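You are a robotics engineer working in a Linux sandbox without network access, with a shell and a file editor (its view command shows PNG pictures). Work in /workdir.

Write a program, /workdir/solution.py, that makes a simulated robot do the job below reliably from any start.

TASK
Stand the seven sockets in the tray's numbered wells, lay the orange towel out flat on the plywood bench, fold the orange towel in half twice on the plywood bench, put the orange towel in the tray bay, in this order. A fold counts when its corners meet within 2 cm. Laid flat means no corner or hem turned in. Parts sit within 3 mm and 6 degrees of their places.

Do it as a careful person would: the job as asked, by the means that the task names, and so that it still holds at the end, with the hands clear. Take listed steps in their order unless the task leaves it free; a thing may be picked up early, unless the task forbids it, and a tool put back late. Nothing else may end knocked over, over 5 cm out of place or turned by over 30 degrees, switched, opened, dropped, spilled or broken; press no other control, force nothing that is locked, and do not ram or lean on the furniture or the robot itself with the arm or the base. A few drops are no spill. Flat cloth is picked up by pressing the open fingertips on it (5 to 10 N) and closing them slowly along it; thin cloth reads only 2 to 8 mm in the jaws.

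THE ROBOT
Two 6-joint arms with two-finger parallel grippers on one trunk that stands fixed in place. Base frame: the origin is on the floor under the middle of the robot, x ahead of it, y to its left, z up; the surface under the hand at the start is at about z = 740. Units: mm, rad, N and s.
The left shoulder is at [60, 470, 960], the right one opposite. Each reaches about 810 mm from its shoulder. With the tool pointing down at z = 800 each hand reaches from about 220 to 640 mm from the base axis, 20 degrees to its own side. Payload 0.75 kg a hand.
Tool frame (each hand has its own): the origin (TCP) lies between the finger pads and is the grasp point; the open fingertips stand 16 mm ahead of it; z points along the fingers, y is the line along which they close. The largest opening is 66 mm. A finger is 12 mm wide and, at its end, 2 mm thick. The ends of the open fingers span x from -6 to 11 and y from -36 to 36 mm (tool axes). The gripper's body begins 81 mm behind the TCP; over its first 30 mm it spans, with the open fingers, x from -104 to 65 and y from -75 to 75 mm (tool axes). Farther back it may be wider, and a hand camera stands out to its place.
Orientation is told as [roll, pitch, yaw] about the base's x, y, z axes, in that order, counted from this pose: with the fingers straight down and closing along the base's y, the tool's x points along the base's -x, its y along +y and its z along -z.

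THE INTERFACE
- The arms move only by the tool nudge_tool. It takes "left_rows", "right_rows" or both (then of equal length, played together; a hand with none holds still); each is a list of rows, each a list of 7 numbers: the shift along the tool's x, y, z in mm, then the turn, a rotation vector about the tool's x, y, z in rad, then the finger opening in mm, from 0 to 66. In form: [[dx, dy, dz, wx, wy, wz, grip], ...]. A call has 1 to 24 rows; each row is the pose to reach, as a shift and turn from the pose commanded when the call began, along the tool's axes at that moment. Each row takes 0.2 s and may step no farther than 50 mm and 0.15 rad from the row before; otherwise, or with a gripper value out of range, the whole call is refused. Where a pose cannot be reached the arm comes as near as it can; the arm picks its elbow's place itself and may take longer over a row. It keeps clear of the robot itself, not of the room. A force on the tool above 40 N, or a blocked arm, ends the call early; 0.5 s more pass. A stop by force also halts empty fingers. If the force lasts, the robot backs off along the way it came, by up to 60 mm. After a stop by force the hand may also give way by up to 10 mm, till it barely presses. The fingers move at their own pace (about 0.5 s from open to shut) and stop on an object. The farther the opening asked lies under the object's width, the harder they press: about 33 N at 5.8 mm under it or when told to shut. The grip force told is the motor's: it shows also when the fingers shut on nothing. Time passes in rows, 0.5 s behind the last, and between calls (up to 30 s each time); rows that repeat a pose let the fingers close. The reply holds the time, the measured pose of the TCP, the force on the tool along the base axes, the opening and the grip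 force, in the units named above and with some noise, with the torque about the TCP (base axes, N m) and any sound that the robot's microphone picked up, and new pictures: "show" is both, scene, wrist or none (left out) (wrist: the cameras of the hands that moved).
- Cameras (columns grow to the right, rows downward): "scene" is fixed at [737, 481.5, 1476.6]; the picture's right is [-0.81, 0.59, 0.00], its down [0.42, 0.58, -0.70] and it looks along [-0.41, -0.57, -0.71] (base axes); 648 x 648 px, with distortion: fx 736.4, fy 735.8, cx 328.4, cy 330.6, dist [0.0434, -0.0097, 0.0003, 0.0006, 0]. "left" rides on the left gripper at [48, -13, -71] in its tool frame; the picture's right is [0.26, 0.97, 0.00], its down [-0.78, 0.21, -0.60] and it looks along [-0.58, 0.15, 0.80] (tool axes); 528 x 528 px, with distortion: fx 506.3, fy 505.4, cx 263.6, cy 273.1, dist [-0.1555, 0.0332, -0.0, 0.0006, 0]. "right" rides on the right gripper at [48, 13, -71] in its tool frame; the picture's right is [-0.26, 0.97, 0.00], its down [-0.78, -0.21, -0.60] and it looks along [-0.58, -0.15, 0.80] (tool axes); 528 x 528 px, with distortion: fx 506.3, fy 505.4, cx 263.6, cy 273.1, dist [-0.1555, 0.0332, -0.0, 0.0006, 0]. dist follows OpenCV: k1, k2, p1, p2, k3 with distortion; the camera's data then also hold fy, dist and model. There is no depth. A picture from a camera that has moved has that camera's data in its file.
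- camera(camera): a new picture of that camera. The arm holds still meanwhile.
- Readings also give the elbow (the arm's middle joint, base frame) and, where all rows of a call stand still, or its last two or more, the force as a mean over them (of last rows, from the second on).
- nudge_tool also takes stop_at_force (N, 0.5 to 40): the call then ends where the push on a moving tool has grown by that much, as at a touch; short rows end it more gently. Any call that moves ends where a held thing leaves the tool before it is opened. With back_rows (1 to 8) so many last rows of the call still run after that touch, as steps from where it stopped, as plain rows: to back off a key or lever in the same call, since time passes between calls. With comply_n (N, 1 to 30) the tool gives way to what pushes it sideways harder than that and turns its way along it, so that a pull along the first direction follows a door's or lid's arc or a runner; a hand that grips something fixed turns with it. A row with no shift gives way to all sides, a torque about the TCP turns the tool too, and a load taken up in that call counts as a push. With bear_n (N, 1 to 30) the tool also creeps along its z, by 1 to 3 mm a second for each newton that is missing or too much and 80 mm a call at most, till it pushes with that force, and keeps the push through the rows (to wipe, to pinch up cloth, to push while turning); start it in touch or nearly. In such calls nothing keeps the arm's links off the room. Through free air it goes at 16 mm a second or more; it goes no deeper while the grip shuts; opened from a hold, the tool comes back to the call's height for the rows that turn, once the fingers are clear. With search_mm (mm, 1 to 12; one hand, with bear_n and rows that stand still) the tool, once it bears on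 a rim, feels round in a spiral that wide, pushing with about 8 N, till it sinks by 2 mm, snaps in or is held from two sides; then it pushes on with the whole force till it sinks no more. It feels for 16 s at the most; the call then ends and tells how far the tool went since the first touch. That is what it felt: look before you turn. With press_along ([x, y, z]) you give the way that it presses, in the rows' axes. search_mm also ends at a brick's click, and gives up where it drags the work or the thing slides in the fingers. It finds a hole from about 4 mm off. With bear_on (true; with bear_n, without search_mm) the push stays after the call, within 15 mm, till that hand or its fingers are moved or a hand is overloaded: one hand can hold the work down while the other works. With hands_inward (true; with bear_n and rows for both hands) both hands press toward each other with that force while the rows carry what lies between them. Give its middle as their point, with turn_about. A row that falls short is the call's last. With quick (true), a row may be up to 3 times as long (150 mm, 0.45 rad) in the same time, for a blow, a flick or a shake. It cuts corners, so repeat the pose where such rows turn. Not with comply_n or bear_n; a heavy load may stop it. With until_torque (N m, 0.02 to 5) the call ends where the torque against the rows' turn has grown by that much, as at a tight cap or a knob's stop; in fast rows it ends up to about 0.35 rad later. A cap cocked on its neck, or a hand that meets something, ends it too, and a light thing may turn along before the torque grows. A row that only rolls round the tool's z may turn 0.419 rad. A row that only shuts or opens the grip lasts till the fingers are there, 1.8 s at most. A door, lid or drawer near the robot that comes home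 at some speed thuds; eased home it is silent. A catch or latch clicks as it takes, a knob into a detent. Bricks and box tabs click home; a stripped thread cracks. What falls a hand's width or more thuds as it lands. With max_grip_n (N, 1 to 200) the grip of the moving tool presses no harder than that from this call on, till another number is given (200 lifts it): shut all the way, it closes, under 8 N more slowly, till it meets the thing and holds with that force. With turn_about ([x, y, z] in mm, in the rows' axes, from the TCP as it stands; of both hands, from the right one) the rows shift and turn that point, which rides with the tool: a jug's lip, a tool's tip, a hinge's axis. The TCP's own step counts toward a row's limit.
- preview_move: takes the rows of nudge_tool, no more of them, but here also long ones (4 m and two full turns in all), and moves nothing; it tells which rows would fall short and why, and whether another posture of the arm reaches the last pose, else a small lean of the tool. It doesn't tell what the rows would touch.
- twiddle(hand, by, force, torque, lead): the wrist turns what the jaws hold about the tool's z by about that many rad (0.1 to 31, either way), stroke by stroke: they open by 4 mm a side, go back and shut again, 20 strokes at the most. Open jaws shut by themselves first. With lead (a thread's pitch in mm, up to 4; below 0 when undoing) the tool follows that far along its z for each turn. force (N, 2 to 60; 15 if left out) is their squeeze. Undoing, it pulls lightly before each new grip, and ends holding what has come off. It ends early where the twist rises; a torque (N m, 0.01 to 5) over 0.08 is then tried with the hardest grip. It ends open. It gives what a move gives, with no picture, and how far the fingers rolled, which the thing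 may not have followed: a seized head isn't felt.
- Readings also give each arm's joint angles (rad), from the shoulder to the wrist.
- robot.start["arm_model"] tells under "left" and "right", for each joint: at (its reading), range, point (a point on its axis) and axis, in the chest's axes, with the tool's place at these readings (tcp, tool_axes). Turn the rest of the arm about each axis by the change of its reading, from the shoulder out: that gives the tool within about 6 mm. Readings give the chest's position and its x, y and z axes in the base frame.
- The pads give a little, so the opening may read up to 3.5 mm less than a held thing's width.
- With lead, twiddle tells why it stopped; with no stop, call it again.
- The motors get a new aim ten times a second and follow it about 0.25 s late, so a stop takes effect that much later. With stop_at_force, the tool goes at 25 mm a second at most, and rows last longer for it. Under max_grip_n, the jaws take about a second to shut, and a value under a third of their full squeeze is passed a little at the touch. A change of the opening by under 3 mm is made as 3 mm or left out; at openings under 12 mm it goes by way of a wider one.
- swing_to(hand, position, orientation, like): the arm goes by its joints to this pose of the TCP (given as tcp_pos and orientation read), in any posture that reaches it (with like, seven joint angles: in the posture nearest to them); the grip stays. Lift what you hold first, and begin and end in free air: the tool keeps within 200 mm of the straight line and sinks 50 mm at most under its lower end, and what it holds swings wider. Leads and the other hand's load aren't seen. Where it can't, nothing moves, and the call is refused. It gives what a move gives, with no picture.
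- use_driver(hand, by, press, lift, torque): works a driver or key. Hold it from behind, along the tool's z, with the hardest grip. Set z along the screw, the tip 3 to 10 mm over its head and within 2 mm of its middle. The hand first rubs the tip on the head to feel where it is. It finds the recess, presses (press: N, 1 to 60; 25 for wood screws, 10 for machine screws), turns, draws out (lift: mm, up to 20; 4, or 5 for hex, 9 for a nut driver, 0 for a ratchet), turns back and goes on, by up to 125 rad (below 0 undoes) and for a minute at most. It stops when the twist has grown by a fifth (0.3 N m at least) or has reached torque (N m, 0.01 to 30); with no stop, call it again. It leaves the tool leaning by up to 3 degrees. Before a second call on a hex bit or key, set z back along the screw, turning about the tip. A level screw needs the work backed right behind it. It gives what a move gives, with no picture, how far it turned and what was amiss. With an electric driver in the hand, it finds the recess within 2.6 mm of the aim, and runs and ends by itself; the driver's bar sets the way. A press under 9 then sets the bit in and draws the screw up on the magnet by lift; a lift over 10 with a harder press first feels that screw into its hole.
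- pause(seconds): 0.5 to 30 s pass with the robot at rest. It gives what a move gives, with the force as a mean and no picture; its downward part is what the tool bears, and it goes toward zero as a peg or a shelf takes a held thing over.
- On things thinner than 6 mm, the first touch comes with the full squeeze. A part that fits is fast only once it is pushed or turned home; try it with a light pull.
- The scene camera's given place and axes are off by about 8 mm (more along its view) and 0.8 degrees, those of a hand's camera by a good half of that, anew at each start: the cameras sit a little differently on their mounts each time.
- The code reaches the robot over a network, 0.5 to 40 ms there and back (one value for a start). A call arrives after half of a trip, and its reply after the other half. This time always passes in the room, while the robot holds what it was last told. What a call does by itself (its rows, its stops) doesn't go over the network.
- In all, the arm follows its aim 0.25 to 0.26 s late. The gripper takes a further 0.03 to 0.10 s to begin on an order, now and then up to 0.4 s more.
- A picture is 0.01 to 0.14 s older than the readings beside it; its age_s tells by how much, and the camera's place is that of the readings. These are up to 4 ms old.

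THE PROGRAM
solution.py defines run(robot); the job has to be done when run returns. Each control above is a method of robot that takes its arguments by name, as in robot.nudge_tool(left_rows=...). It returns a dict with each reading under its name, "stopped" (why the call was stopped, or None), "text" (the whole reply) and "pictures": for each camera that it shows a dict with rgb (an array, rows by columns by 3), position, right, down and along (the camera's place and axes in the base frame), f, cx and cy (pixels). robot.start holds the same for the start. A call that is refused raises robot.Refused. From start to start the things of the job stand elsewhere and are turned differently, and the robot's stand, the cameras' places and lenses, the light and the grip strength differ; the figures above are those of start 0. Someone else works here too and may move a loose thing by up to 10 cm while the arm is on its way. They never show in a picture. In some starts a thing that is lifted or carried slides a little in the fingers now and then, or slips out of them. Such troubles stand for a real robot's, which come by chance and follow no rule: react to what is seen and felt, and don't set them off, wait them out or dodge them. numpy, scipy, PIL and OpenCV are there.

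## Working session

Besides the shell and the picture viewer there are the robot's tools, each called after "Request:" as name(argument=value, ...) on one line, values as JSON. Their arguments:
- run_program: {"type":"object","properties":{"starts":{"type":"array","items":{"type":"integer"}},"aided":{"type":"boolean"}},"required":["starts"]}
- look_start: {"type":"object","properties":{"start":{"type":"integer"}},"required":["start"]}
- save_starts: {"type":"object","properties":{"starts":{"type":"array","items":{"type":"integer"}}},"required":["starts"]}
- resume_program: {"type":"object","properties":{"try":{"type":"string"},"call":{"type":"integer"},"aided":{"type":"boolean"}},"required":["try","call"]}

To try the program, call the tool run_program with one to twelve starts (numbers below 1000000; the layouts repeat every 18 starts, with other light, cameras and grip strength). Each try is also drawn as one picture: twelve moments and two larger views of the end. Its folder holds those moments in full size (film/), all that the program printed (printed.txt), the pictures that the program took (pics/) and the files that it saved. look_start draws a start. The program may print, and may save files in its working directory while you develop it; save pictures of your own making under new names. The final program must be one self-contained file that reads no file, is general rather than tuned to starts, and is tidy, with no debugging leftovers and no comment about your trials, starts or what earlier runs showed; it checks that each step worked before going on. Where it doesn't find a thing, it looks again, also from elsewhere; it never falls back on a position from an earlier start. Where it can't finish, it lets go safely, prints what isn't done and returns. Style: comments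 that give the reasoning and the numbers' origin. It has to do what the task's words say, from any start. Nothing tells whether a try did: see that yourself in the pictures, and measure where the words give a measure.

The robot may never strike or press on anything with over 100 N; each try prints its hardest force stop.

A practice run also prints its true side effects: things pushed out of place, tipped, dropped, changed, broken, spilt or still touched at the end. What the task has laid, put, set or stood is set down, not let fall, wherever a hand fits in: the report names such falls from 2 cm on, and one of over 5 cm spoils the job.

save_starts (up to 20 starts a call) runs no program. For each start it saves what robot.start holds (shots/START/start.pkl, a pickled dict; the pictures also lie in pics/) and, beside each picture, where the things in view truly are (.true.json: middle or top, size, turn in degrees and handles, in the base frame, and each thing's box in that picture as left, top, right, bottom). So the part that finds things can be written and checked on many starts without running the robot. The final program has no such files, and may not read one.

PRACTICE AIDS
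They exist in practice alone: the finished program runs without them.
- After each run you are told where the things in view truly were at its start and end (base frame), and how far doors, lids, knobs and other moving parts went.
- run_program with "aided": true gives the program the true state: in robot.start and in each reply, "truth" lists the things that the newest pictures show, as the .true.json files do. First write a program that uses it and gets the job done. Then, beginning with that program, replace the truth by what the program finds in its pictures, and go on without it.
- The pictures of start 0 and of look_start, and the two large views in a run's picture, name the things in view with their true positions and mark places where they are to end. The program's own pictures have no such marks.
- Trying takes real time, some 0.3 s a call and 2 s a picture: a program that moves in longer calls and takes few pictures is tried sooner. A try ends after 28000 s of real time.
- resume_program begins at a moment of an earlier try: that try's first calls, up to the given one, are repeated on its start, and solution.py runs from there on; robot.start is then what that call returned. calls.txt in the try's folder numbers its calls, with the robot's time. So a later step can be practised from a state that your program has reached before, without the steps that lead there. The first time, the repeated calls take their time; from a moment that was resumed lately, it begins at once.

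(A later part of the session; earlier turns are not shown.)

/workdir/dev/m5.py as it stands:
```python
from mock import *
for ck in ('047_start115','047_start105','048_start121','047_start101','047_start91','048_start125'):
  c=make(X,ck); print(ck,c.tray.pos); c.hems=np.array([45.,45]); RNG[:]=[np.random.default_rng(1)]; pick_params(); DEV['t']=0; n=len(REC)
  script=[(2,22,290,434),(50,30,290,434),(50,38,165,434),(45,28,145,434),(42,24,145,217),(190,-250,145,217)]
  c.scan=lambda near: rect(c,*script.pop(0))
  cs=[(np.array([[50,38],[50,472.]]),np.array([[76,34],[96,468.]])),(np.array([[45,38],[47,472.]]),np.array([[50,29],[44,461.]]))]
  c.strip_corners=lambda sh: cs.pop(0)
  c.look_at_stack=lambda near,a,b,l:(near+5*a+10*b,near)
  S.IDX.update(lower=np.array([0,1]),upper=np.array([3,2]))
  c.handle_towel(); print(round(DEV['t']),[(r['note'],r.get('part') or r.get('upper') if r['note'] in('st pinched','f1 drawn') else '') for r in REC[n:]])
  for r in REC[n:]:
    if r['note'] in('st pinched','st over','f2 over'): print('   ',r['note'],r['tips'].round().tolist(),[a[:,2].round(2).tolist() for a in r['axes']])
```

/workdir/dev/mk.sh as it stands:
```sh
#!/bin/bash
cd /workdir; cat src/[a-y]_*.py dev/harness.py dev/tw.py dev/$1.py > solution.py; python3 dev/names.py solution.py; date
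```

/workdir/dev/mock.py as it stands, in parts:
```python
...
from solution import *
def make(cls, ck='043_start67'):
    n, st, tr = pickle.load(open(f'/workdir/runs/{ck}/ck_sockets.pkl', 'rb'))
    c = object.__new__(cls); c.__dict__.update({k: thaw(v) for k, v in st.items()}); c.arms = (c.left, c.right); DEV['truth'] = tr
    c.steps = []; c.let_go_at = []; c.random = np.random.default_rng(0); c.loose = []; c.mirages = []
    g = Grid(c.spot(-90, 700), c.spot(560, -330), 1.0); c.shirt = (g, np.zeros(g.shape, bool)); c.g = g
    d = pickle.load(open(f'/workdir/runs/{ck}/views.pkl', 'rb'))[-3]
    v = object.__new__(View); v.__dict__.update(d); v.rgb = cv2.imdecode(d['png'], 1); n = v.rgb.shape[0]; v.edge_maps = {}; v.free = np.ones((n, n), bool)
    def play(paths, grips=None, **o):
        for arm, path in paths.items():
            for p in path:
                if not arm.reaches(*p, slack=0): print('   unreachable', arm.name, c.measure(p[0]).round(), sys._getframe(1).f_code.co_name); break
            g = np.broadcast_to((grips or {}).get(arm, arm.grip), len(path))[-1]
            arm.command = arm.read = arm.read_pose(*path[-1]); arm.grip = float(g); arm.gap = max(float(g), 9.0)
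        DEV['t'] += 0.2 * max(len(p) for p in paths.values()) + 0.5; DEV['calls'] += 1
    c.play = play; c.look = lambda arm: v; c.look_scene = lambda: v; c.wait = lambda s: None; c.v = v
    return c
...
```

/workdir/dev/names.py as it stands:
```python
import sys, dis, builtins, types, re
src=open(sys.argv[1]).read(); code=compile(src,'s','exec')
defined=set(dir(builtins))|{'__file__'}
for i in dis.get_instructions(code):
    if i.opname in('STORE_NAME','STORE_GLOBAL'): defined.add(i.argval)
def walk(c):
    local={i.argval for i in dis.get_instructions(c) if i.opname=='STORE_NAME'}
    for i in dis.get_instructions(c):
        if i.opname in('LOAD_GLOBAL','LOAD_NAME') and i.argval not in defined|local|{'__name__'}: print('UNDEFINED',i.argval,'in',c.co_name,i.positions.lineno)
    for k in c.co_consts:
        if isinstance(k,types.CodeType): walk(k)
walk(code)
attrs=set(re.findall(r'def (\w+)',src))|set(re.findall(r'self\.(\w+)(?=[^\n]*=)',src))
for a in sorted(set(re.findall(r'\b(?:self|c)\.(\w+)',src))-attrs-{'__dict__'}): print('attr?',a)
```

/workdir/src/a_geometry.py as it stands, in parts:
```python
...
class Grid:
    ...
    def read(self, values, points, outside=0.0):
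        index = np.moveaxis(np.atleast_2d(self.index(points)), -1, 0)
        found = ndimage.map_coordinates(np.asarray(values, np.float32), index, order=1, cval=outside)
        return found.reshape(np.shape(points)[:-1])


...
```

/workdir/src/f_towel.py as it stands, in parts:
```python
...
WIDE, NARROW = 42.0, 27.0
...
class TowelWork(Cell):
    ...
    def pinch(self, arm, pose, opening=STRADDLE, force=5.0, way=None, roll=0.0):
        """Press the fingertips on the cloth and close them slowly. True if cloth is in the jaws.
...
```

```bash
cd /workdir/dev; python3 - <<'E'
s=open('mock.py').read()
s=s.replace("c.loose = []; c.mirages = []","c.loose = []; c.mirages = []; c.drops = dict.fromkeys(c.arms, 2.0)")
s=s.replace("arm.gap = max(float(g), 9.0)","arm.gap = max(float(g), GAP[0])")
s=s.replace("def make(","GAP = [9.0]\ndef make(")
s=s.replace("    c.play = play;","    pinch = c.pinch\n    def p2(arm, pose, opening=64.0, *a, **k):\n        GAP[0] = 2.7 if opening == NARROW else 12.0\n        return pinch(arm, pose, opening, *a, **k)\n    c.pinch = p2\n    c.play = play;")
open('mock.py','w').write(s)
E
./mk.sh t19; timeout 500 python3 m5.py 2>&1 | grep -v "^ *\(touch\|pinch\|pressed\|TOWEL\|fits\|stack\)" | cut -c1-260 | head -90
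```

```text
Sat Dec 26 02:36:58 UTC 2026
047_start115 [503.2  21.6 740. ]
152 [('f1 start', ''), ('f1 drawn', 82), ('hem over', ''), ('hem laid', ''), ('al seen', ''), ('al start', ''), ('al pinched', ''), ('hem over', ''), ('hem laid', ''), ('al seen', ''), ('f2 start', ''), ('f2 pinched', ''), ('f2 over', ''), ('f2 laid', ''), ('p
    f2 over [[80.0, -522.0, 274.0], [84.0, 69.0, 30.0]] [[0.24, -0.07, -0.97], [-0.0, -0.46, -0.89]]
    st pinched [[80.0, -522.0, 274.0], [78.0, 74.0, 5.0]] [[0.24, -0.07, -0.97], [0.0, -0.56, -0.83]]
    st over [[80.0, -522.0, 274.0], [313.0, -81.0, 39.0]] [[0.24, -0.07, -0.97], [0.06, 0.51, -0.86]]
047_start105 [503.2  66.3 740. ]
156 [('f1 start', ''), ('f1 drawn', 86), ('hem over', ''), ('hem laid', ''), ('al seen', ''), ('al start', ''), ('al pinched', ''), ('hem over', ''), ('hem laid', ''), ('al seen', ''), ('f2 start', ''), ('f2 pinched', ''), ('f2 over', ''), ('f2 laid', ''), ('p
    f2 over [[78.0, -476.0, 274.0], [84.0, 69.0, 30.0]] [[0.24, -0.07, -0.97], [-0.01, -0.46, -0.89]]
    st pinched [[78.0, 74.0, 7.0], [84.0, 322.0, 274.0]] [[0.26, -0.55, -0.8], [0.24, 0.07, -0.97]]
    st over [[238.0, -209.0, 39.0], [84.0, 322.0, 274.0]] [[-0.0, -0.51, -0.86], [0.24, 0.07, -0.97]]
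048_start121 [502.6  82.4 740. ]
156 [('f1 start', ''), ('f1 drawn', 86), ('hem over', ''), ('hem laid', ''), ('al seen', ''), ('al start', ''), ('al pinched', ''), ('hem over', ''), ('hem laid', ''), ('al seen', ''), ('f2 start', ''), ('f2 pinched', ''), ('f2 over', ''), ('f2 laid', ''), ('p
    f2 over [[76.0, -458.0, 274.0], [84.0, 69.0, 30.0]] [[0.24, -0.07, -0.97], [-0.01, -0.46, -0.89]]
    st pinched [[78.0, 74.0, 6.0], [90.0, 339.0, 274.0]] [[0.08, -0.56, -0.82], [0.24, 0.07, -0.97]]
    st over [[237.0, -209.0, 39.0], [90.0, 339.0, 274.0]] [[-0.01, -0.51, -0.86], [0.24, 0.07, -0.97]]
047_start101 [552.2 125.3 740. ]
   unreachable right [ 85.  45. 150.] park
154 [('f1 start', ''), ('f1 drawn', 86), ('hem over', ''), ('hem laid', ''), ('al seen', ''), ('al start', ''), ('al pinched', ''), ('hem over', ''), ('hem laid', ''), ('al seen', ''), ('f2 start', ''), ('f2 pinched', ''), ('f2 over', ''), ('f2 laid', ''), ('p
    f2 over [[33.0, -420.0, 274.0], [85.0, 69.0, 30.0]] [[0.24, -0.07, -0.97], [0.0, -0.46, -0.89]]
    st pinched [[78.0, 74.0, 5.0], [28.0, 378.0, 274.0]] [[0.01, -0.56, -0.83], [0.24, 0.07, -0.97]]
    st over [[237.0, -209.0, 39.0], [28.0, 378.0, 274.0]] [[0.0, -0.51, -0.86], [0.24, 0.07, -0.97]]
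047_start91 [507.1 220.9 740. ]
   unreachable right [74. 50. 41.] let_fall
153 [('f1 start', ''), ('f1 drawn', 86), ('hem over', ''), ('hem laid', ''), ('al seen', ''), ('al start', ''), ('al pinched', ''), ('hem over', ''), ('hem laid', ''), ('al seen', ''), ('f2 start', ''), ('f2 pinched', ''), ('f2 over', ''), ('f2 laid', ''), ('p
    f2 over [[74.0, -320.0, 274.0], [84.0, 70.0, 30.0]] [[0.24, -0.07, -0.97], [0.65, -0.36, -0.67]]
    st pinched [[78.0, 75.0, 5.0], [86.0, 477.0, 274.0]] [[-0.01, -0.56, -0.83], [0.24, 0.07, -0.97]]
    st over [[238.0, -209.0, 39.0], [86.0, 477.0, 274.0]] [[-0.01, -0.51, -0.86], [0.24, 0.07, -0.97]]
048_start125 [560.6 171.3 740. ]
   unreachable right [318. 296. 150.] park
   unreachable right [78. 45. 43.] let_fall
153 [('f1 start', ''), ('f1 drawn', 86), ('hem over', ''), ('hem laid', ''), ('al seen', ''), ('al start', ''), ('al pinched', ''), ('hem over', ''), ('hem laid', ''), ('al seen', ''), ('f2 start', ''), ('f2 pinched', ''), ('f2 over', ''), ('f2 laid', ''), ('p
    f2 over [[20.0, -370.0, 274.0], [84.0, 69.0, 30.0]] [[0.24, -0.07, -0.97], [0.37, -0.43, -0.82]]
    st pinched [[78.0, 74.0, 5.0], [30.0, 428.0, 274.0]] [[-0.01, -0.56, -0.83], [0.24, 0.07, -0.97]]
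    st over [[237.0, -209.0, 39.0], [30.0, 428.0, 274.0]] [[-0.01, -0.51, -0.86], [0.24, 0.07, -0.97]]
```

Request:
run_program(starts=[187,175,173,164,163,162], aided=true)

```text
start 187: the program ran to its end; ended at 1349 s after 721 calls; force stops 1, the hardest at 40 N; side effects: none; picture: runs/063_start187/film.png
truly, at the start (base frame, mm): eleven millimetre socket middle [296.0, -11.0, 758.0], turned 20.0 degrees; thirteen millimetre socket middle [345.0, -321.0, 759.0], turned 14.0 degrees; fifteen millimetre socket middle [342.0, 53.0, 760.0], turned 80.0 degrees; seventeen millimetre socket middle [289.0, 154.0, 760.0], turned -101.0 degrees; nineteen millimetre socket middle [296.0, 104.0, 761.0], turned 170.0 degrees; twenty-two millimetre socket middle [310.0, -58.0, 762.0], turned -64.0 degrees; twenty-four millimetre socket middle [311.0, -169.0, 762.0], turned 144.0 degrees; orange towel middle [505.0, -298.0, 760.0], its own corners [[544.0, -317.0, 743.0], [581.0, -206.0, 743.0], [344.0, -308.0, 743.0], [519.0, -434.0, 743.0]], 27% lying open; plywood bench top [600.0, -140.0, 740.0], turned 90.0 degrees; tray bay top [527.0, 23.0, 748.0], turned -90.0 degrees; call-out tray middle [502.0, 23.0, 760.0], turned -90.0 degrees; red tape gun middle [459.0, 269.0, 769.0], turned 2.0 degrees
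truly, at the end (base frame, mm): eleven millimetre socket middle [401.0, 149.0, 766.0], turned 39.0 degrees; thirteen millimetre socket middle [402.0, 118.0, 767.0], turned 19.0 degrees; fifteen millimetre socket middle [402.0, 83.0, 768.0], turned 59.0 degrees; seventeen millimetre socket middle [402.0, 47.0, 768.0], turned -78.0 degrees; nineteen millimetre socket middle [403.0, 6.0, 769.0], turned 156.0 degrees; twenty-two millimetre socket middle [404.0, -38.0, 770.0], turned -66.0 degrees; twenty-four millimetre socket middle [404.0, -85.0, 770.0], turned 135.0 degrees; orange towel middle [453.0, -267.0, 752.0], its own corners [[466.0, -422.0, 747.0], [633.0, -317.0, 752.0], [420.0, -297.0, 743.0], [290.0, -189.0, 746.0]], 40% lying open; plywood bench top [600.0, -140.0, 740.0], turned 90.0 degrees; tray bay top [528.0, 29.0, 748.0], turned -89.0 degrees; brown carton right bottom flap middle [370.0, 440.0, 744.0], turned to -0.0 degrees (shut 90.0, open 0.0); brown carton back bottom flap middle [366.0, 475.0, 751.0], turned to 0.0 degrees (shut 90.0, open 0.0); brown carton right wall middle [455.0, 440.0, 744.0], turned to 2.0 degrees (shut 90.0, open 0.0); brown carton back wall middle [455.0, 475.0, 751.0], turned to 178.0 degrees (shut 90.0, open 0.0); red tape gun middle [459.0, 269.0, 769.0], turned 2.0 degrees; brown carton right top flap middle [540.0, 440.0, 744.0], turned to -0.0 degrees (shut 90.0, open 0.0)
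truly, parts that move: brown carton back bottom flap turns from 90 (shut) to 0 (open) degrees: 0 at the start, 0 to 0 on the way, 0 at the end; brown carton right bottom flap turns from 90 (shut) to 0 (open) degrees: -0 at the start, -0 to -0 on the way, -0 at the end; brown carton right wall turns from 90 (shut) to 0 (open) degrees: 2 at the start, 2 to 2 on the way, 2 at the end; brown carton back wall turns from 90 (shut) to 0 (open) degrees: 178 at the start, 178 to 178 on the way, 178 at the end; brown carton right top flap turns from 90 (shut) to 0 (open) degrees: -0 at the start, -0 to -0 on the way, -0 at the end

start 175: the program ran to its end; ended at 1174 s after 647 calls; force stops 1, the hardest at 40 N; side effects: none; picture: runs/063_start175/film.png
truly, at the start (base frame, mm): eleven millimetre socket middle [301.0, 3.0, 758.0], turned 15.0 degrees; thirteen millimetre socket middle [299.0, -65.0, 759.0], turned 82.0 degrees; fifteen millimetre socket middle [304.0, 151.0, 760.0], turned 153.0 degrees; seventeen millimetre socket middle [314.0, 211.0, 760.0], turned -66.0 degrees; nineteen millimetre socket middle [284.0, 56.0, 761.0], turned 141.0 degrees; twenty-two millimetre socket middle [384.0, -125.0, 762.0], turned -111.0 degrees; twenty-four millimetre socket middle [304.0, -127.0, 762.0], turned -112.0 degrees; orange towel middle [533.0, -265.0, 762.0], its own corners [[567.0, -297.0, 743.0], [624.0, -198.0, 743.0], [384.0, -265.0, 744.0], [549.0, -397.0, 743.0]], 26% lying open; plywood bench top [600.0, -90.0, 740.0], turned 90.0 degrees; tray bay top [527.0, 73.0, 748.0], turned -90.0 degrees; call-out tray middle [502.0, 73.0, 760.0], turned -90.0 degrees; red tape gun middle [459.0, 319.0, 769.0], turned 2.0 degrees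; blue t-shirt middle [476.0, -693.0, 768.0], its own corners (two of the hem, then the upper outer ends) [[391.0, -694.0, 741.0], [502.0, -656.0, 741.0], [375.0, -833.0, 748.0], [429.0, -572.0, 741.0]], the middle of its top edge [619.0, -757.0, 742.0], 21% lying open
truly, at the end (base frame, mm): eleven millimetre socket middle [402.0, 195.0, 766.0], turned 43.0 degrees; thirteen millimetre socket middle [403.0, 164.0, 767.0], turned 90.0 degrees; fifteen millimetre socket middle [402.0, 130.0, 768.0], turned 161.0 degrees; seventeen millimetre socket middle [402.0, 93.0, 768.0], turned -84.0 degrees; nineteen millimetre socket middle [402.0, 53.0, 769.0], turned 164.0 degrees; twenty-two millimetre socket middle [402.0, 9.0, 770.0], turned -104.0 degrees; twenty-four millimetre socket middle [402.0, -37.0, 770.0], turned -108.0 degrees; orange towel middle [514.0, 70.0, 761.0], its own corners [[461.0, 178.0, 751.0], [468.0, 188.0, 753.0], [468.0, 193.0, 758.0], [467.0, 186.0, 767.0]], 26% lying open; plywood bench top [600.0, -90.0, 740.0], turned 90.0 degrees; tray bay top [528.0, 74.0, 748.0], turned -90.0 degrees; brown carton right bottom flap middle [370.0, 490.0, 744.0], turned to -0.0 degrees (shut 90.0, open 0.0); red tape gun middle [459.0, 319.0, 769.0], turned 2.0 degrees; brown carton back bottom flap middle [366.0, 525.0, 751.0], turned to 0.0 degrees (shut 90.0, open 0.0); brown carton right wall middle [455.0, 490.0, 744.0], turned to 2.0 degrees (shut 90.0, open 0.0); brown carton back wall middle [455.0, 525.0, 751.0], turned to 178.0 degrees (shut 90.0, open 0.0); brown carton right top flap middle [540.0, 490.0, 744.0], turned to -0.0 degrees (shut 90.0, open 0.0)
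truly, parts that move: brown carton right bottom flap turns from 90 (shut) to 0 (open) degrees: -0 at the start, -0 to -0 on the way, -0 at the end; brown carton back bottom flap turns from 90 (shut) to 0 (open) degrees: 0 at the start, 0 to 0 on the way, 0 at the end; brown carton right wall turns from 90 (shut) to 0 (open) degrees: 2 at the start, 2 to 2 on the way, 2 at the end; brown carton back wall turns from 90 (shut) to 0 (open) degrees: 178 at the start, 178 to 178 on the way, 178 at the end; brown carton right top flap turns from 90 (shut) to 0 (open) degrees: -0 at the start, -0 to -0 on the way, -0 at the end; brown carton back top flap turns from 90 (shut) to 0 (open) degrees: 0 at the start, 0 to 0 on the way, 0 at the end

start 173: the program ran to its end; ended at 1351 s after 690 calls; force stops 3, the hardest at 40 N; side effects: none; picture: runs/063_start173/film.png
truly, at the start (base frame, mm): eleven millimetre socket middle [373.0, 64.0, 758.0], turned -134.0 degrees; thirteen millimetre socket middle [321.0, -17.0, 759.0], turned 43.0 degrees; fifteen millimetre socket middle [348.0, 115.0, 760.0], turned 88.0 degrees; seventeen millimetre socket middle [387.0, 107.0, 760.0], turned 180.0 degrees; nineteen millimetre socket middle [349.0, 161.0, 761.0], turned 49.0 degrees; twenty-two millimetre socket middle [382.0, 5.0, 762.0], turned 97.0 degrees; twenty-four millimetre socket middle [386.0, -213.0, 762.0], turned 0.0 degrees; orange towel middle [527.0, -201.0, 762.0], its own corners [[557.0, -231.0, 743.0], [619.0, -133.0, 743.0], [378.0, -192.0, 744.0], [561.0, -327.0, 743.0]], 25% lying open; plywood bench top [650.0, -40.0, 740.0], turned 90.0 degrees; tray bay top [577.0, 123.0, 748.0], turned -90.0 degrees; call-out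 tray middle [552.0, 123.0, 760.0], turned -90.0 degrees; red tape gun middle [509.0, 369.0, 769.0], turned 2.0 degrees
truly, at the end (base frame, mm): eleven millimetre socket middle [453.0, 245.0, 766.0], turned -120.0 degrees; thirteen millimetre socket middle [452.0, 214.0, 767.0], turned 68.0 degrees; fifteen millimetre socket middle [452.0, 180.0, 768.0], turned 101.0 degrees; seventeen millimetre socket middle [452.0, 143.0, 768.0], turned 166.0 degrees; nineteen millimetre socket middle [452.0, 103.0, 769.0], turned 52.0 degrees; twenty-two millimetre socket middle [452.0, 60.0, 770.0], turned 103.0 degrees; twenty-four millimetre socket middle [452.0, 12.0, 770.0], turned 178.0 degrees; orange towel middle [522.0, -239.0, 751.0], its own corners [[345.0, -31.0, 755.0], [475.0, -144.0, 743.0], [671.0, -442.0, 745.0], [594.0, -367.0, 748.0]], 45% lying open; plywood bench top [650.0, -40.0, 740.0], turned 90.0 degrees; tray bay top [578.0, 123.0, 748.0], turned -90.0 degrees; red tape gun middle [509.0, 369.0, 769.0], turned 2.0 degrees; brown carton right bottom flap middle [420.0, 540.0, 744.0], turned to -0.0 degrees (shut 90.0, open 0.0); brown carton back bottom flap middle [416.0, 575.0, 751.0], turned to 0.0 degrees (shut 90.0, open 0.0); brown carton right wall middle [505.0, 540.0, 744.0], turned to 2.0 degrees (shut 90.0, open 0.0); brown carton back wall middle [505.0, 575.0, 751.0], turned to 178.0 degrees (shut 90.0, open 0.0); brown carton right top flap middle [590.0, 540.0, 744.0], turned to -0.0 degrees (shut 90.0, open 0.0)
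truly, parts that move: brown carton right bottom flap turns from 90 (shut) to 0 (open) degrees: -0 at the start, -0 to -0 on the way, -0 at the end; brown carton back bottom flap turns from 90 (shut) to 0 (open) degrees: 0 at the start, 0 to 0 on the way, 0 at the end; brown carton right wall turns from 90 (shut) to 0 (open) degrees: 2 at the start, 2 to 2 on the way, 2 at the end; brown carton back wall turns from 90 (shut) to 0 (open) degrees: 178 at the start, 178 to 178 on the way, 178 at the end; brown carton right top flap turns from 90 (shut) to 0 (open) degrees: -0 at the start, -0 to -0 on the way, -0 at the end; brown carton back top flap turns from 90 (shut) to 0 (open) degrees: 0 at the start, 0 to 0 on the way, 0 at the end

start 164: the program ran to its end; ended at 1577 s after 819 calls; force stops 1, the hardest at 40 N; side effects: none; picture: runs/063_start164/film.png
truly, at the start (base frame, mm): eleven millimetre socket middle [325.0, -57.0, 758.0], turned 30.0 degrees; thirteen millimetre socket middle [354.0, 191.0, 759.0], turned 61.0 degrees; fifteen millimetre socket middle [308.0, 195.0, 760.0], turned 0.0 degrees; seventeen millimetre socket middle [377.0, 263.0, 760.0], turned -69.0 degrees; nineteen millimetre socket middle [338.0, 6.0, 761.0], turned 1.0 degrees; twenty-two millimetre socket middle [383.0, 71.0, 762.0], turned 100.0 degrees; twenty-four millimetre socket middle [395.0, -58.0, 762.0], turned -160.0 degrees; orange towel middle [556.0, -116.0, 761.0], its own corners [[589.0, -135.0, 743.0], [633.0, -26.0, 743.0], [396.0, -119.0, 745.0], [583.0, -251.0, 743.0]], 27% lying open; plywood bench top [650.0, 10.0, 740.0], turned 90.0 degrees; tray bay top [577.0, 173.0, 748.0], turned -90.0 degrees; call-out tray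 middle [552.0, 173.0, 760.0], turned -90.0 degrees; red tape gun middle [509.0, 419.0, 769.0], turned 2.0 degrees
truly, at the end (base frame, mm): eleven millimetre socket middle [452.0, 296.0, 766.0], turned 67.0 degrees; thirteen millimetre socket middle [451.0, 266.0, 767.0], turned 45.0 degrees; fifteen millimetre socket middle [452.0, 232.0, 768.0], turned 6.0 degrees; seventeen millimetre socket middle [451.0, 195.0, 768.0], turned -76.0 degrees; nineteen millimetre socket middle [451.0, 155.0, 769.0], turned 23.0 degrees; twenty-two millimetre socket middle [451.0, 112.0, 770.0], turned 100.0 degrees; twenty-four millimetre socket middle [451.0, 65.0, 770.0], turned -148.0 degrees; orange towel middle [564.0, 176.0, 763.0], its own corners [[519.0, 292.0, 761.0], [511.0, 276.0, 771.0], [506.0, 284.0, 751.0], [511.0, 293.0, 753.0]], 25% lying open; plywood bench top [650.0, 10.0, 740.0], turned 90.0 degrees; tray bay top [576.0, 175.0, 748.0], turned -90.0 degrees; red tape gun middle [509.0, 419.0, 769.0], turned 2.0 degrees; brown carton right bottom flap middle [420.0, 590.0, 744.0], turned to -0.0 degrees (shut 90.0, open 0.0); brown carton back bottom flap middle [416.0, 625.0, 751.0], turned to 0.0 degrees (shut 90.0, open 0.0); blue t-shirt middle [526.0, -593.0, 768.0], its own corners (two of the hem, then the upper outer ends) [[441.0, -594.0, 741.0], [552.0, -556.0, 741.0], [425.0, -733.0, 748.0], [479.0, -472.0, 741.0]], the middle of its top edge [669.0, -657.0, 742.0], 21% lying open; brown carton right wall middle [505.0, 590.0, 744.0], turned to 2.0 degrees (shut 90.0, open 0.0); brown carton back wall middle [505.0, 625.0, 751.0], turned to 178.0 degrees (shut 90.0, open 0.0)
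truly, parts that move: brown carton right bottom flap turns from 90 (shut) to 0 (open) degrees: -0 at the start, -0 to -0 on the way, -0 at the end; brown carton back bottom flap turns from 90 (shut) to 0 (open) degrees: 0 at the start, 0 to 0 on the way, 0 at the end; brown carton right wall turns from 90 (shut) to 0 (open) degrees: 2 at the start, 2 to 2 on the way, 2 at the end; brown carton back wall turns from 90 (shut) to 0 (open) degrees: 178 at the start, 178 to 178 on the way, 178 at the end; brown carton right top flap turns from 90 (shut) to 0 (open) degrees: -0 at the start, -0 to -0 on the way, -0 at the end; brown carton back top flap turns from 90 (shut) to 0 (open) degrees: 0 at the start, 0 to 0 on the way, 0 at the end

start 163: the program ran to its end; ended at 1434 s after 768 calls; force stops 0; side effects: none; picture: runs/063_start163/film.png
truly, at the start (base frame, mm): eleven millimetre socket middle [325.0, -152.0, 758.0], turned 41.0 degrees; thirteen millimetre socket middle [272.0, 320.0, 759.0], turned -174.0 degrees; fifteen millimetre socket middle [273.0, 426.0, 760.0], turned 55.0 degrees; seventeen millimetre socket middle [322.0, 289.0, 760.0], turned 128.0 degrees; nineteen millimetre socket middle [371.0, 16.0, 761.0], turned -147.0 degrees; twenty-two millimetre socket middle [329.0, 212.0, 762.0], turned 25.0 degrees; twenty-four millimetre socket middle [307.0, 53.0, 762.0], turned 67.0 degrees; orange towel middle [518.0, -94.0, 760.0], its own corners [[552.0, -121.0, 743.0], [616.0, -29.0, 743.0], [364.0, -40.0, 743.0], [504.0, -233.0, 749.0]], 28% lying open; plywood bench top [600.0, 60.0, 740.0], turned 90.0 degrees; tray bay top [527.0, 223.0, 748.0], turned -90.0 degrees; call-out tray middle [502.0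, 223.0, 760.0], turned -90.0 degrees; red tape gun middle [459.0, 469.0, 769.0], turned 2.0 degrees
truly, at the end (base frame, mm): eleven millimetre socket middle [403.0, 345.0, 766.0], turned 69.0 degrees; thirteen millimetre socket middle [403.0, 313.0, 767.0], turned -163.0 degrees; fifteen millimetre socket middle [403.0, 279.0, 768.0], turned 5.0 degrees; seventeen millimetre socket middle [403.0, 242.0, 768.0], turned 125.0 degrees; nineteen millimetre socket middle [402.0, 202.0, 769.0], turned -130.0 degrees; twenty-two millimetre socket middle [402.0, 160.0, 770.0], turned 14.0 degrees; twenty-four millimetre socket middle [402.0, 113.0, 770.0], turned 84.0 degrees; orange towel middle [335.0, -39.0, 751.0], its own corners [[263.0, 47.0, 761.0], [261.0, 71.0, 758.0], [261.0, 65.0, 749.0], [262.0, 64.0, 743.0]], 26% lying open; plywood bench top [600.0, 60.0, 740.0], turned 90.0 degrees; tray bay top [528.0, 223.0, 748.0], turned -90.0 degrees; red tape gun middle [459.0, 469.0, 769.0], turned 2.0 degrees; blue t-shirt middle [476.0, -543.0, 768.0], its own corners (two of the hem, then the upper outer ends) [[391.0, -544.0, 741.0], [502.0, -506.0, 741.0], [375.0, -683.0, 748.0], [429.0, -422.0, 741.0]], the middle of its top edge [619.0, -607.0, 742.0], 21% lying open; call-out tray middle [502.0, 223.0, 760.0], turned -90.0 degrees; brown carton back bottom flap middle [366.0, 675.0, 751.0], turned to 0.0 degrees (shut 90.0, open 0.0)
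truly, parts that move: brown carton back bottom flap turns from 90 (shut) to 0 (open) degrees: 0 at the start, 0 to 0 on the way, 0 at the end; brown carton back wall turns from 90 (shut) to 0 (open) degrees: 178 at the start, 178 to 178 on the way, 178 at the end; brown carton right bottom flap turns from 90 (shut) to 0 (open) degrees: -0 at the start, -0 to -0 on the way, -0 at the end; brown carton right wall turns from 90 (shut) to 0 (open) degrees: 2 at the start, 2 to 2 on the way, 2 at the end; brown carton right top flap turns from 90 (shut) to 0 (open) degrees: -0 at the start, -0 to -0 on the way, -0 at the end; brown carton back top flap turns from 90 (shut) to 0 (open) degrees: 0 at the start, 0 to 0 on the way, 0 at the end

start 162: the program ran to its end; ended at 1282 s after 703 calls; force stops 1, the hardest at 40 N; side effects: none; picture: runs/063_start162/film.png
truly, at the start (base frame, mm): eleven millimetre socket middle [329.0, 24.0, 758.0], turned -109.0 degrees; thirteen millimetre socket middle [319.0, -224.0, 759.0], turned -147.0 degrees; fifteen millimetre socket middle [295.0, 210.0, 760.0], turned -49.0 degrees; seventeen millimetre socket middle [326.0, 152.0, 760.0], turned 106.0 degrees; nineteen millimetre socket middle [317.0, 74.0, 761.0], turned 0.0 degrees; twenty-two millimetre socket middle [310.0, 261.0, 762.0], turned -85.0 degrees; twenty-four millimetre socket middle [315.0, -83.0, 762.0], turned 14.0 degrees; orange towel middle [524.0, -190.0, 761.0], its own corners [[568.0, -199.0, 743.0], [568.0, -84.0, 743.0], [385.0, -269.0, 743.0], [617.0, -289.0, 743.0]], 27% lying open; plywood bench top [600.0, -40.0, 740.0], turned 90.0 degrees; tray bay top [527.0, 123.0, 748.0], turned -90.0 degrees; call-out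 tray middle [502.0, 123.0, 760.0], turned -90.0 degrees
truly, at the end (base frame, mm): eleven millimetre socket middle [403.0, 244.0, 766.0], turned -79.0 degrees; thirteen millimetre socket middle [403.0, 213.0, 767.0], turned -133.0 degrees; fifteen millimetre socket middle [403.0, 178.0, 768.0], turned -22.0 degrees; seventeen millimetre socket middle [402.0, 142.0, 768.0], turned 110.0 degrees; nineteen millimetre socket middle [403.0, 102.0, 769.0], turned 4.0 degrees; twenty-two millimetre socket middle [402.0, 59.0, 770.0], turned -97.0 degrees; twenty-four millimetre socket middle [402.0, 13.0, 770.0], turned 25.0 degrees; orange towel middle [523.0, 123.0, 762.0], its own corners [[467.0, 238.0, 760.0], [459.0, 230.0, 771.0], [469.0, 236.0, 751.0], [474.0, 239.0, 755.0]], 25% lying open; plywood bench top [600.0, -40.0, 740.0], turned 90.0 degrees; tray bay top [528.0, 123.0, 748.0], turned -90.0 degrees; red tape gun middle [459.0, 369.0, 769.0], turned 2.0 degrees; brown carton right bottom flap middle [370.0, 540.0, 744.0], turned to -0.0 degrees (shut 90.0, open 0.0); brown carton back bottom flap middle [366.0, 575.0, 751.0], turned to 0.0 degrees (shut 90.0, open 0.0); brown carton right wall middle [455.0, 540.0, 744.0], turned to 2.0 degrees (shut 90.0, open 0.0); brown carton back wall middle [455.0, 575.0, 751.0], turned to 178.0 degrees (shut 90.0, open 0.0); brown carton right top flap middle [540.0, 540.0, 744.0], turned to -0.0 degrees (shut 90.0, open 0.0)
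truly, parts that move: brown carton right bottom flap turns from 90 (shut) to 0 (open) degrees: -0 at the start, -0 to -0 on the way, -0 at the end; brown carton back bottom flap turns from 90 (shut) to 0 (open) degrees: 0 at the start, 0 to 0 on the way, 0 at the end; brown carton back wall turns from 90 (shut) to 0 (open) degrees: 178 at the start, 178 to 178 on the way, 178 at the end; brown carton right top flap turns from 90 (shut) to 0 (open) degrees: -0 at the start, -0 to -0 on the way, -0 at the end; brown carton right wall turns from 90 (shut) to 0 (open) degrees: 2 at the start, 2 to 2 on the way, 2 at the end; brown carton back top flap turns from 90 (shut) to 0 (open) degrees: 0 at the start, 0 to 0 on the way, 0 at the end
```

```bash
cd /workdir; for s in 187 175 173 164 163 162; do echo "=== $s"; grep -h "STATE\|ATTEMPT\|STUCK\|DONE\|KEEP\|Beginning\|SOCKETS" runs/063_start$s/printed.txt | cut -c1-150 | head -60; done
```

```text
=== 187
=== 175
=== 173
=== 164
=== 163
=== 162
```

```bash
cd /workdir; python3 dev/r5.py 063 "hem over,hem laid,f1 drawn,f2 over,st over,al pinched,f2 pinched,st pinched,f2 start,f1 start" 2>&1 | cut -c1-250 | head -150
```

```text
== 063_start162
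#336 al seen err [[[-1,4],[-1,0]],[[-1,-2],[1,2]]] off [[20,4],[12,-16]]
#337 al start wanted [[63,10],[54,441]]
#370 al seen err [[[1,0],[2,0]],[[1,0],[1,2]]] off [[2,-3],[1,-9]]
#387 f2 laid lo[[63,18,3],[65,25,29]] up[[63,16,9],[63,8,19]]
#394 packet seen top [66,24] outer [64,7] est [[64,18],[66,15],[64,7],[66,24]] SPREAD 17
#410 st laid lo[[209,-256,11],[203,-241,33]] up[[210,-257,17],[206,-259,23]]
#415 bay seen top [204,-241,32] outer [206,-258,32] est None SPREAD 18
#589 al seen err [[[0,4],[0,0]],[[-1,-2],[-1,1]]] off [[30,3],[25,-6]]
#590 al start wanted [[53,20],[52,451]]
#597 al missed lo[[78,40,18],[57,460,3]] up[[95,35,23],[83,455,14]] tip[[95,54,4]] g[4.4]
#613 al seen err [[[0,2],[-1,-1]],[[2,-1],[-2,1]]] off [[26,0],[26,-5]]
#614 al start wanted [[61,17],[50,448]]
#648 al seen err [[[1,-3],[1,-2]],[[1,-1],[-1,0]]] off [[3,-5],[-1,-9]]
#665 f2 laid lo[[58,26,4],[52,29,22]] up[[62,23,8],[53,21,13]]
#672 packet seen top [53,31] outer [52,22] est [[59,23],[62,22],[52,22],[53,31]] SPREAD 12
#689 st laid lo[[217,-258,11],[207,-252,31]] up[[222,-261,15],[215,-260,20]]
#694 bay seen top [207,-252,32] outer [208,-260,32] est None SPREAD 17
== 063_start163
#336 al seen err [[[0,5],[7,3]],[[3,2],[8,4]]] off [[48,-8],[29,-16]]
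#337 al start wanted [[33,29],[45,458]]
#373 al seen err [[[-4,3],[5,3]],[[2,3],[9,5]]] off [[-6,-6],[-5,-8]]
#389 f2 laid lo[[31,36,3],[31,43,22]] up[[25,30,8],[27,33,20]]
#397 packet seen top [37,47] outer [29,34] est [[29,36],[29,34],[35,34],[37,47]] SPREAD 14
#412 st laid lo[[204,-255,11],[210,-250,30]] up[[205,-262,15],[209,-261,25]]
#419 bay seen top [209,-249,32] outer [205,-262,32] est None SPREAD 13
#638 al seen err [[[3,4],[8,2]],[[2,3],[7,3]]] off [[33,8],[35,4]]
#639 al start wanted [[49,27],[47,458]]
#646 al missed lo[[50,53,7],[44,463,8]] up[[80,43,16],[79,469,8]] tip[[95,70,6]] g[8.8]
#662 al seen err [[[3,2],[8,1]],[[3,3],[7,2]]] off [[38,1],[35,6]]
#663 al start wanted [[50,29],[45,453]]
#700 al seen err [[[2,5],[8,18]],[[2,4],[8,2]]] off [[30,2],[15,14]]
#701 al start wanted [[12,18],[28,446]]
#738 al seen err [[[1,4],[8,8]],[[3,4],[7,5]]] off [[-1,0],[-2,4]]
#754 f2 laid lo[[10,14,3],[11,31,21]] up[[9,13,9],[9,7,18]]
#762 packet seen top [17,34] outer [12,10] est [[12,17],[12,17],[14,10],[17,34]] SPREAD 24
== 063_start164
#478 al seen err [[[-2,-1],[-1,-1]],[[1,-4],[-1,-3]]] off [[47,-6],[31,-8]]
#479 al start wanted [[36,25],[45,456]]
#512 al seen err [[[2,-5],[1,-3]],[[1,-2],[0,-2]]] off [[3,-12],[-1,-8]]
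#529 f2 laid lo[[34,37,3],[34,42,28]] up[[36,26,9],[31,48,14]]
#536 packet seen top [34,39] outer [35,27] est [[36,32],[38,27],[35,27],[35,39]] SPREAD 23
#552 st laid lo[[198,-250,11],[200,-251,29]] up[[207,-262,15],[205,-261,23]]
#557 bay seen top [199,-252,32] outer [199,-263,32] est None SPREAD 15
#729 al seen err [[[-2,-1],[-1,-3]],[[0,-3],[2,-2]]] off [[41,-2],[35,-5]]
#730 al start wanted [[39,25],[40,455]]
#764 al seen err [[[1,-6],[-4,-2]],[[1,-2],[0,0]]] off [[0,-8],[-1,-7]]
#781 f2 laid lo[[41,34,3],[44,46,32]] up[[42,27,8],[41,34,15]]
#788 packet seen top [43,43] outer [42,27] est [[42,31],[42,27],[46,27],[43,43]] SPREAD 19
#805 st laid lo[[205,-254,11],[210,-246,31]] up[[210,-263,13],[218,-262,21]]
#810 bay seen top [207,-249,32] outer [209,-264,32] est None SPREAD 18
== 063_start173
#381 al seen err [[[0,2],[-3,0]],[[2,-1],[-2,-1]]] off [[36,-1],[28,-1]]
#382 al start wanted [[49,21],[46,452]]
#416 al seen err [[[1,-3],[-3,-1]],[[1,-2],[-1,0]]] off [[0,-8],[-7,-7]]
#433 f2 laid lo[[47,34,3],[53,30,20]] up[[47,26,8],[43,18,14]]
#440 packet seen top [54,29] outer [43,18] est [[50,28],[50,21],[43,18],[54,29]] SPREAD 16
#471 st laid lo[[223,-238,11],[221,-251,25]] up[[223,-254,11],[218,-263,14]]
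#478 bay seen top [221,-253,32] outer [218,-264,32] est None SPREAD 25
== 063_start175
#315 al seen err [[[0,2],[-1,-2]],[[1,3],[0,0]]] off [[27,-1],[22,-11]]
#316 al start wanted [[53,23],[52,454]]
#347 al seen err [[[0,-1],[1,-2]],[[2,1],[1,0]]] off [[-1,-7],[-2,-8]]
#363 f2 laid lo[[50,32,3],[44,33,20]] up[[50,26,8],[45,19,17]]
#370 packet seen top [42,34] outer [44,20] est [[51,31],[52,26],[44,20],[44,34]] SPREAD 14
#387 st laid lo[[220,-230,11],[210,-247,23]] up[[217,-250,11],[219,-261,14]]
#392 bay seen top [209,-248,32] outer [212,-262,32] est None SPREAD 31
#562 al seen err [[[-2,1],[-1,-1]],[[2,0],[1,-1]]] off [[45,-6],[30,-6]]
#563 al start wanted [[36,30],[46,459]]
#594 al seen err [[[-2,0],[-1,-1]],[[2,1],[0,0]]] off [[0,-6],[-2,-7]]
#610 f2 laid lo[[39,40,3],[38,36,22]] up[[35,34,10],[34,29,16]]
#617 packet seen top [40,38] outer [33,31] est [[37,36],[41,31],[33,31],[40,38]] SPREAD 12
#633 st laid lo[[209,-249,11],[215,-257,27]] up[[216,-259,13],[216,-264,18]]
#638 bay seen top [212,-258,32] outer [215,-265,32] est None SPREAD 17
```

```bash
cd /workdir; ls runs/063_start187 | head -20; for s in 187 175 173 164 163 162; do echo "=== $s"; cat runs/063_start$s/*.txt | grep -h "STATE\|ATTEMPT\|STUCK\|DONE\|KEEP\|Beginning\|SOCKETS" | cut -c1-150 | head -50; done
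```

```text
calls.txt
ck_sockets.pkl
film
film.png
log.txt
pics
printed.txt
scans.pkl
solution.py
views.pkl
=== 187
[234 316s] SOCKETS 11:1.7/0 13:0.5/0 15:1.2/0 17:1.1/0 19:0.5/0 22:1.2/0 24:2.1/0 [502.0, 23.0, 760.0] -90.00
[238 322s] STATE heap 0.26 []
[259 368s] STATE heap 0.52 []
[271 391s] STATE heap 0.48 ['pair']
[284 420s] STATE heap 0.42 ['pair', 'pair']
[306 472s] STATE heap 0.58 ['pair', 'pair', 'pair', 'diagonal']
[336 542s] STATE heap 0.89 ['pair', 'pair', 'pair', 'diagonal', 'pair', 'hem']
[367 608s] STATE heap 0.87 ['pair', 'pair', 'pair', 'diagonal', 'pair', 'hem', 'drag']
[384 641s] STATE heap 0.97 ['pair', 'pair', 'pair', 'diagonal', 'pair', 'hem', 'drag', 'drag']
[409 688s] STATE heap 1.17 ['pair', 'pair', 'pair', 'diagonal', 'pair', 'hem', 'drag', 'drag', 'drag']
[437 741s] STATE heap 1.07 ['pair', 'pair', 'pair', 'diagonal', 'pair', 'hem', 'drag', 'drag', 'drag', 'turn']
[458 783s] STATE heap 1.04 ['pair', 'pair', 'pair', 'diagonal', 'pair', 'hem', 'drag', 'drag', 'drag', 'turn', 'drag']
[477 817s] STATE heap 1.20 ['pair', 'pair', 'pair', 'diagonal', 'pair', 'hem', 'drag', 'drag', 'drag', 'turn', 'drag', 'drag']
[498 858s] STATE heap 0.99 ['pair', 'pair', 'pair', 'diagonal', 'pair', 'hem', 'drag', 'drag', 'drag', 'turn', 'drag', 'drag', 'drag']
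[525 916s] STATE heap 1.00 ['pair', 'pair', 'pair', 'diagonal', 'pair', 'hem', 'drag', 'drag', 'drag', 'turn', 'drag', 'drag', 'drag', 'turn']
[552 967s] STATE heap 1.17 ['pair', 'pair', 'pair', 'diagonal', 'pair', 'hem', 'drag', 'drag', 'drag', 'turn', 'drag', 'drag', 'drag', 'turn', 'drag']
[582 1027s] STATE heap 1.03 ['pair', 'pair', 'pair', 'diagonal', 'pair', 'hem', 'drag', 'drag', 'drag', 'turn', 'drag', 'drag', 'drag', 'turn', 'drag'
[629 1135s] KEEP []
[638 1150s] STATE heap 0.30 []
[648 1173s] STATE heap 0.27 []
[669 1222s] STATE heap 0.36 []
[696 1284s] STATE heap 0.23 ['pair']
[718 1345s] STATE heap 0.41 []
[721 1349s] SOCKETS 11:1.2/0 13:1.3/0 15:0.6/0 17:1.4/0 19:0.5/0 22:0.8/0 24:1.5/0 [502.0, 29.0, 760.0] -89.00
=== 175
[209 271s] SOCKETS 11:1.2/0 13:0.4/0 15:1.2/0 17:1.1/0 19:1.1/0 22:1.2/0 24:1.1/0 [502.0, 74.0, 760.0] -90.00
[213 278s] STATE heap 0.26 []
[230 320s] STATE heap 0.50 []
[252 374s] STATE heap 0.60 ['pair', 'diagonal']
[275 436s] STATE heap 1.00 ['pair', 'diagonal', 'pair', 'hem']
[310 498s] STATE strip 0.57
[342 550s] STATE strip 0.52
[367 587s] STATE strip 0.27
[370 589s] ATTEMPT packet 14.50
[389 628s] STATE bay 0.27 8.40
[392 631s] ATTEMPT bay 14.32
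[392 631s] DONE
[396 635s] KEEP []
[415 680s] STATE heap 0.25 []
[430 725s] STATE heap 0.53 []
[457 810s] STATE heap 0.59 ['pair', 'diagonal']
[472 841s] STATE heap 0.55 ['pair', 'diagonal', 'peel']
[497 906s] STATE heap 0.80 ['pair', 'diagonal', 'peel', 'pair', 'hem']
[522 960s] STATE heap 1.01 ['pair', 'diagonal', 'peel', 'pair', 'hem', 'turn']
[557 1025s] STATE strip 0.58
[589 1078s] STATE strip 0.52
[614 1120s] STATE strip 0.26
[617 1122s] ATTEMPT packet 10.26
[635 1160s] STATE bay 0.27 10.10
[638 1162s] ATTEMPT bay 10.00
[638 1162s] DONE
[642 1166s] KEEP []
[647 1174s] SOCKETS 11:1.2/0 13:0.4/0 15:1.2/0 17:1.1/0 19:1.1/0 22:1.2/0 24:1.1/0 [502.0, 74.0, 760.0] -90.00
=== 173
[265 383s] SOCKETS 11:0.6/0 13:1.1/0 15:1.2/0 17:1.1/0 19:1.1/0 22:1.3/0 24:1.3/0 [552.0, 124.0, 760.0] -90.00
[269 390s] STATE heap 0.27 []
[286 431s] STATE heap 0.59 []
[308 490s] STATE heap 0.61 ['pair', 'diagonal']
[333 548s] STATE heap 1.02 ['pair', 'diagonal', 'pair', 'hem']
[372 628s] STATE strip 0.57
[411 705s] STATE strip 0.52
[437 750s] STATE strip 0.27
[440 752s] ATTEMPT packet 16.26
[454 779s] STATE bay 0.27 None
[475 820s] STATE bay 0.26 8.80
[478 823s] ATTEMPT bay 11.88
[478 823s] DONE
[482 827s] KEEP []
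[503 869s] STATE heap 0.25 []
[520 912s] STATE heap 0.35 []
[543 968s] STATE heap 0.49 ['pair', 'hem']
[555 1004s] STATE heap 0.43 []
[578 1070s] STATE heap 0.52 ['pair', 'hem']
[595 1111s] STATE heap 0.40 []
[621 1176s] STATE heap 0.71 ['pair', 'diagonal']
[646 1235s] STATE heap 0.69 ['pair', 'diagonal', 'turn']
[671 1310s] STATE heap 0.67 ['pair', 'diagonal', 'turn', 'pair', 'hem']
[686 1345s] STATE heap 0.45 []
[690 1351s] SOCKETS 11:0.6/0 13:1.1/0 15:1.2/0 17:1.1/0 19:1.1/0 22:1.3/0 24:1.3/0 [552.0, 124.0, 760.0] -90.00
=== 164
[201 255s] SOCKETS 11:1.2/0 13:1.8/0 15:1.2/0 17:1.1/0 19:1.1/0 22:1.3/0 24:1.7/0 [552.0, 173.0, 760.0] -90.00
[205 262s] STATE heap 0.28 []
[223 303s] STATE heap 0.41 []
[248 362s] STATE heap 0.63 ['pair', 'hem']
[266 409s] STATE heap 0.38 []
[291 476s] STATE heap 0.55 ['pair', 'hem']
[308 515s] STATE heap 0.44 []
[326 563s] STATE heap 0.54 []
[350 626s] STATE heap 0.58 ['pair', 'diagonal']
[364 658s] STATE heap 0.58 ['pair', 'diagonal', 'peel']
[388 722s] STATE heap 0.95 ['pair', 'diagonal', 'peel', 'pair', 'hem']
[405 755s] STATE heap 0.94 ['pair', 'diagonal', 'peel', 'pair', 'hem', 'drag']
[433 821s] STATE heap 1.02 ['pair', 'diagonal', 'peel', 'pair', 'hem', 'drag', 'turn']
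[471 890s] STATE strip 0.57
[507 955s] STATE strip 0.51
[533 996s] STATE strip 0.26
[536 998s] ATTEMPT packet 12.68
[554 1035s] STATE bay 0.27 10.30
[557 1038s] ATTEMPT bay 11.50
[557 1038s] DONE
[561 1042s] KEEP []
[578 1078s] STATE heap 0.24 []
[594 1121s] STATE heap 0.41 []
[619 1189s] STATE heap 0.60 ['pair', 'diagonal']
[633 1224s] STATE heap 0.62 ['pair', 'diagonal', 'peel']
[657 1278s] STATE heap 0.94 ['pair', 'diagonal', 'peel', 'pair', 'hem']
[684 1341s] STATE heap 1.01 ['pair', 'diagonal', 'peel', 'pair', 'hem', 'turn']
[722 1412s] STATE strip 0.57
[759 1482s] STATE strip 0.52
[785 1521s] STATE strip 0.26
[788 1523s] ATTEMPT packet 15.79
[807 1563s] STATE bay 0.26 9.90
[810 1565s] ATTEMPT bay 15.70
[810 1565s] DONE
[814 1570s] KEEP []
[819 1576s] SOCKETS 11:0.6/0 13:1.8/0 15:1.6/0 17:1.8/0 19:1.8/0 22:2.0/0 24:1.7/0 [551.0, 175.0, 760.0] -90.00
=== 163
[218 272s] SOCKETS 11:1.4/0 13:0.4/0 15:0.7/0 17:0.5/0 19:1.1/0 22:2.0/0 24:1.7/0 [502.0, 223.0, 760.0] -90.00
[222 279s] STATE heap 0.28 []
[240 324s] STATE heap 0.49 []
[265 387s] STATE heap 0.61 ['pair', 'diagonal']
[291 450s] STATE heap 1.00 ['pair', 'diagonal', 'pair', 'hem']
[330 530s] STATE strip 0.57
[367 594s] STATE strip 0.51
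[394 641s] STATE strip 0.26
[397 643s] ATTEMPT packet 15.44
[416 680s] STATE bay 0.26 11.20
[419 682s] ATTEMPT bay 13.60
[419 682s] DONE
[423 686s] KEEP []
[447 741s] STATE heap 0.28 []
[469 801s] STATE heap 0.41 []
[495 871s] STATE heap 0.63 ['pair', 'hem']
[512 924s] STATE heap 0.44 []
[537 985s] STATE heap 0.78 ['pair', 'hem']
[564 1042s] STATE heap 0.90 ['pair', 'hem', 'turn']
[594 1116s] STATE heap 1.02 ['pair', 'hem', 'turn', 'turn']
[632 1187s] STATE strip 0.57
[655 1233s] STATE strip 0.55
[693 1304s] STATE strip 0.53
[731 1372s] STATE strip 0.51
[759 1419s] STATE strip 0.27
[762 1422s] ATTEMPT packet 23.65
[768 1434s] SOCKETS 11:1.4/0 13:0.4/0 15:0.7/0 17:0.5/0 19:1.1/0 22:2.0/0 24:1.7/0 [502.0, 223.0, 760.0] -90.00
=== 162
[229 298s] SOCKETS 11:0.6/0 13:0.4/0 15:1.2/0 17:1.1/0 19:0.5/0 22:1.3/0 24:1.7/0 [502.0, 123.0, 760.0] -90.00
[233 306s] STATE heap 0.27 []
[250 348s] STATE heap 0.51 []
[272 408s] STATE heap 0.62 ['pair', 'diagonal']
[296 469s] STATE heap 0.97 ['pair', 'diagonal', 'pair', 'hem']
[331 536s] STATE strip 0.55
[365 592s] STATE strip 0.51
[391 632s] STATE strip 0.27
[394 634s] ATTEMPT packet 17.61
[412 670s] STATE bay 0.27 10.20
[415 672s] ATTEMPT bay 17.12
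[415 672s] DONE
[419 677s] KEEP []
[439 725s] STATE heap 0.23 []
[456 763s] STATE heap 0.24 []
[483 839s] STATE heap 0.64 ['pair', 'hem']
[498 887s] STATE heap 0.39 []
[522 949s] STATE heap 0.58 ['pair', 'diagonal']
[549 1015s] STATE heap 0.98 ['pair', 'diagonal', 'pair', 'hem']
[584 1077s] STATE strip 0.57
[606 1116s] STATE strip 0.56
[643 1189s] STATE strip 0.52
[669 1228s] STATE strip 0.27
[672 1230s] ATTEMPT packet 12.58
[691 1269s] STATE bay 0.28 10.60
[694 1271s] ATTEMPT bay 10.00
[694 1271s] DONE
[698 1275s] KEEP []
[703 1282s] SOCKETS 11:0.6/0 13:0.4/0 15:0.7/0 17:1.1/0 19:0.5/0 22:1.3/0 24:1.7/0 [502.0, 123.0, 760.0] -90.00
```

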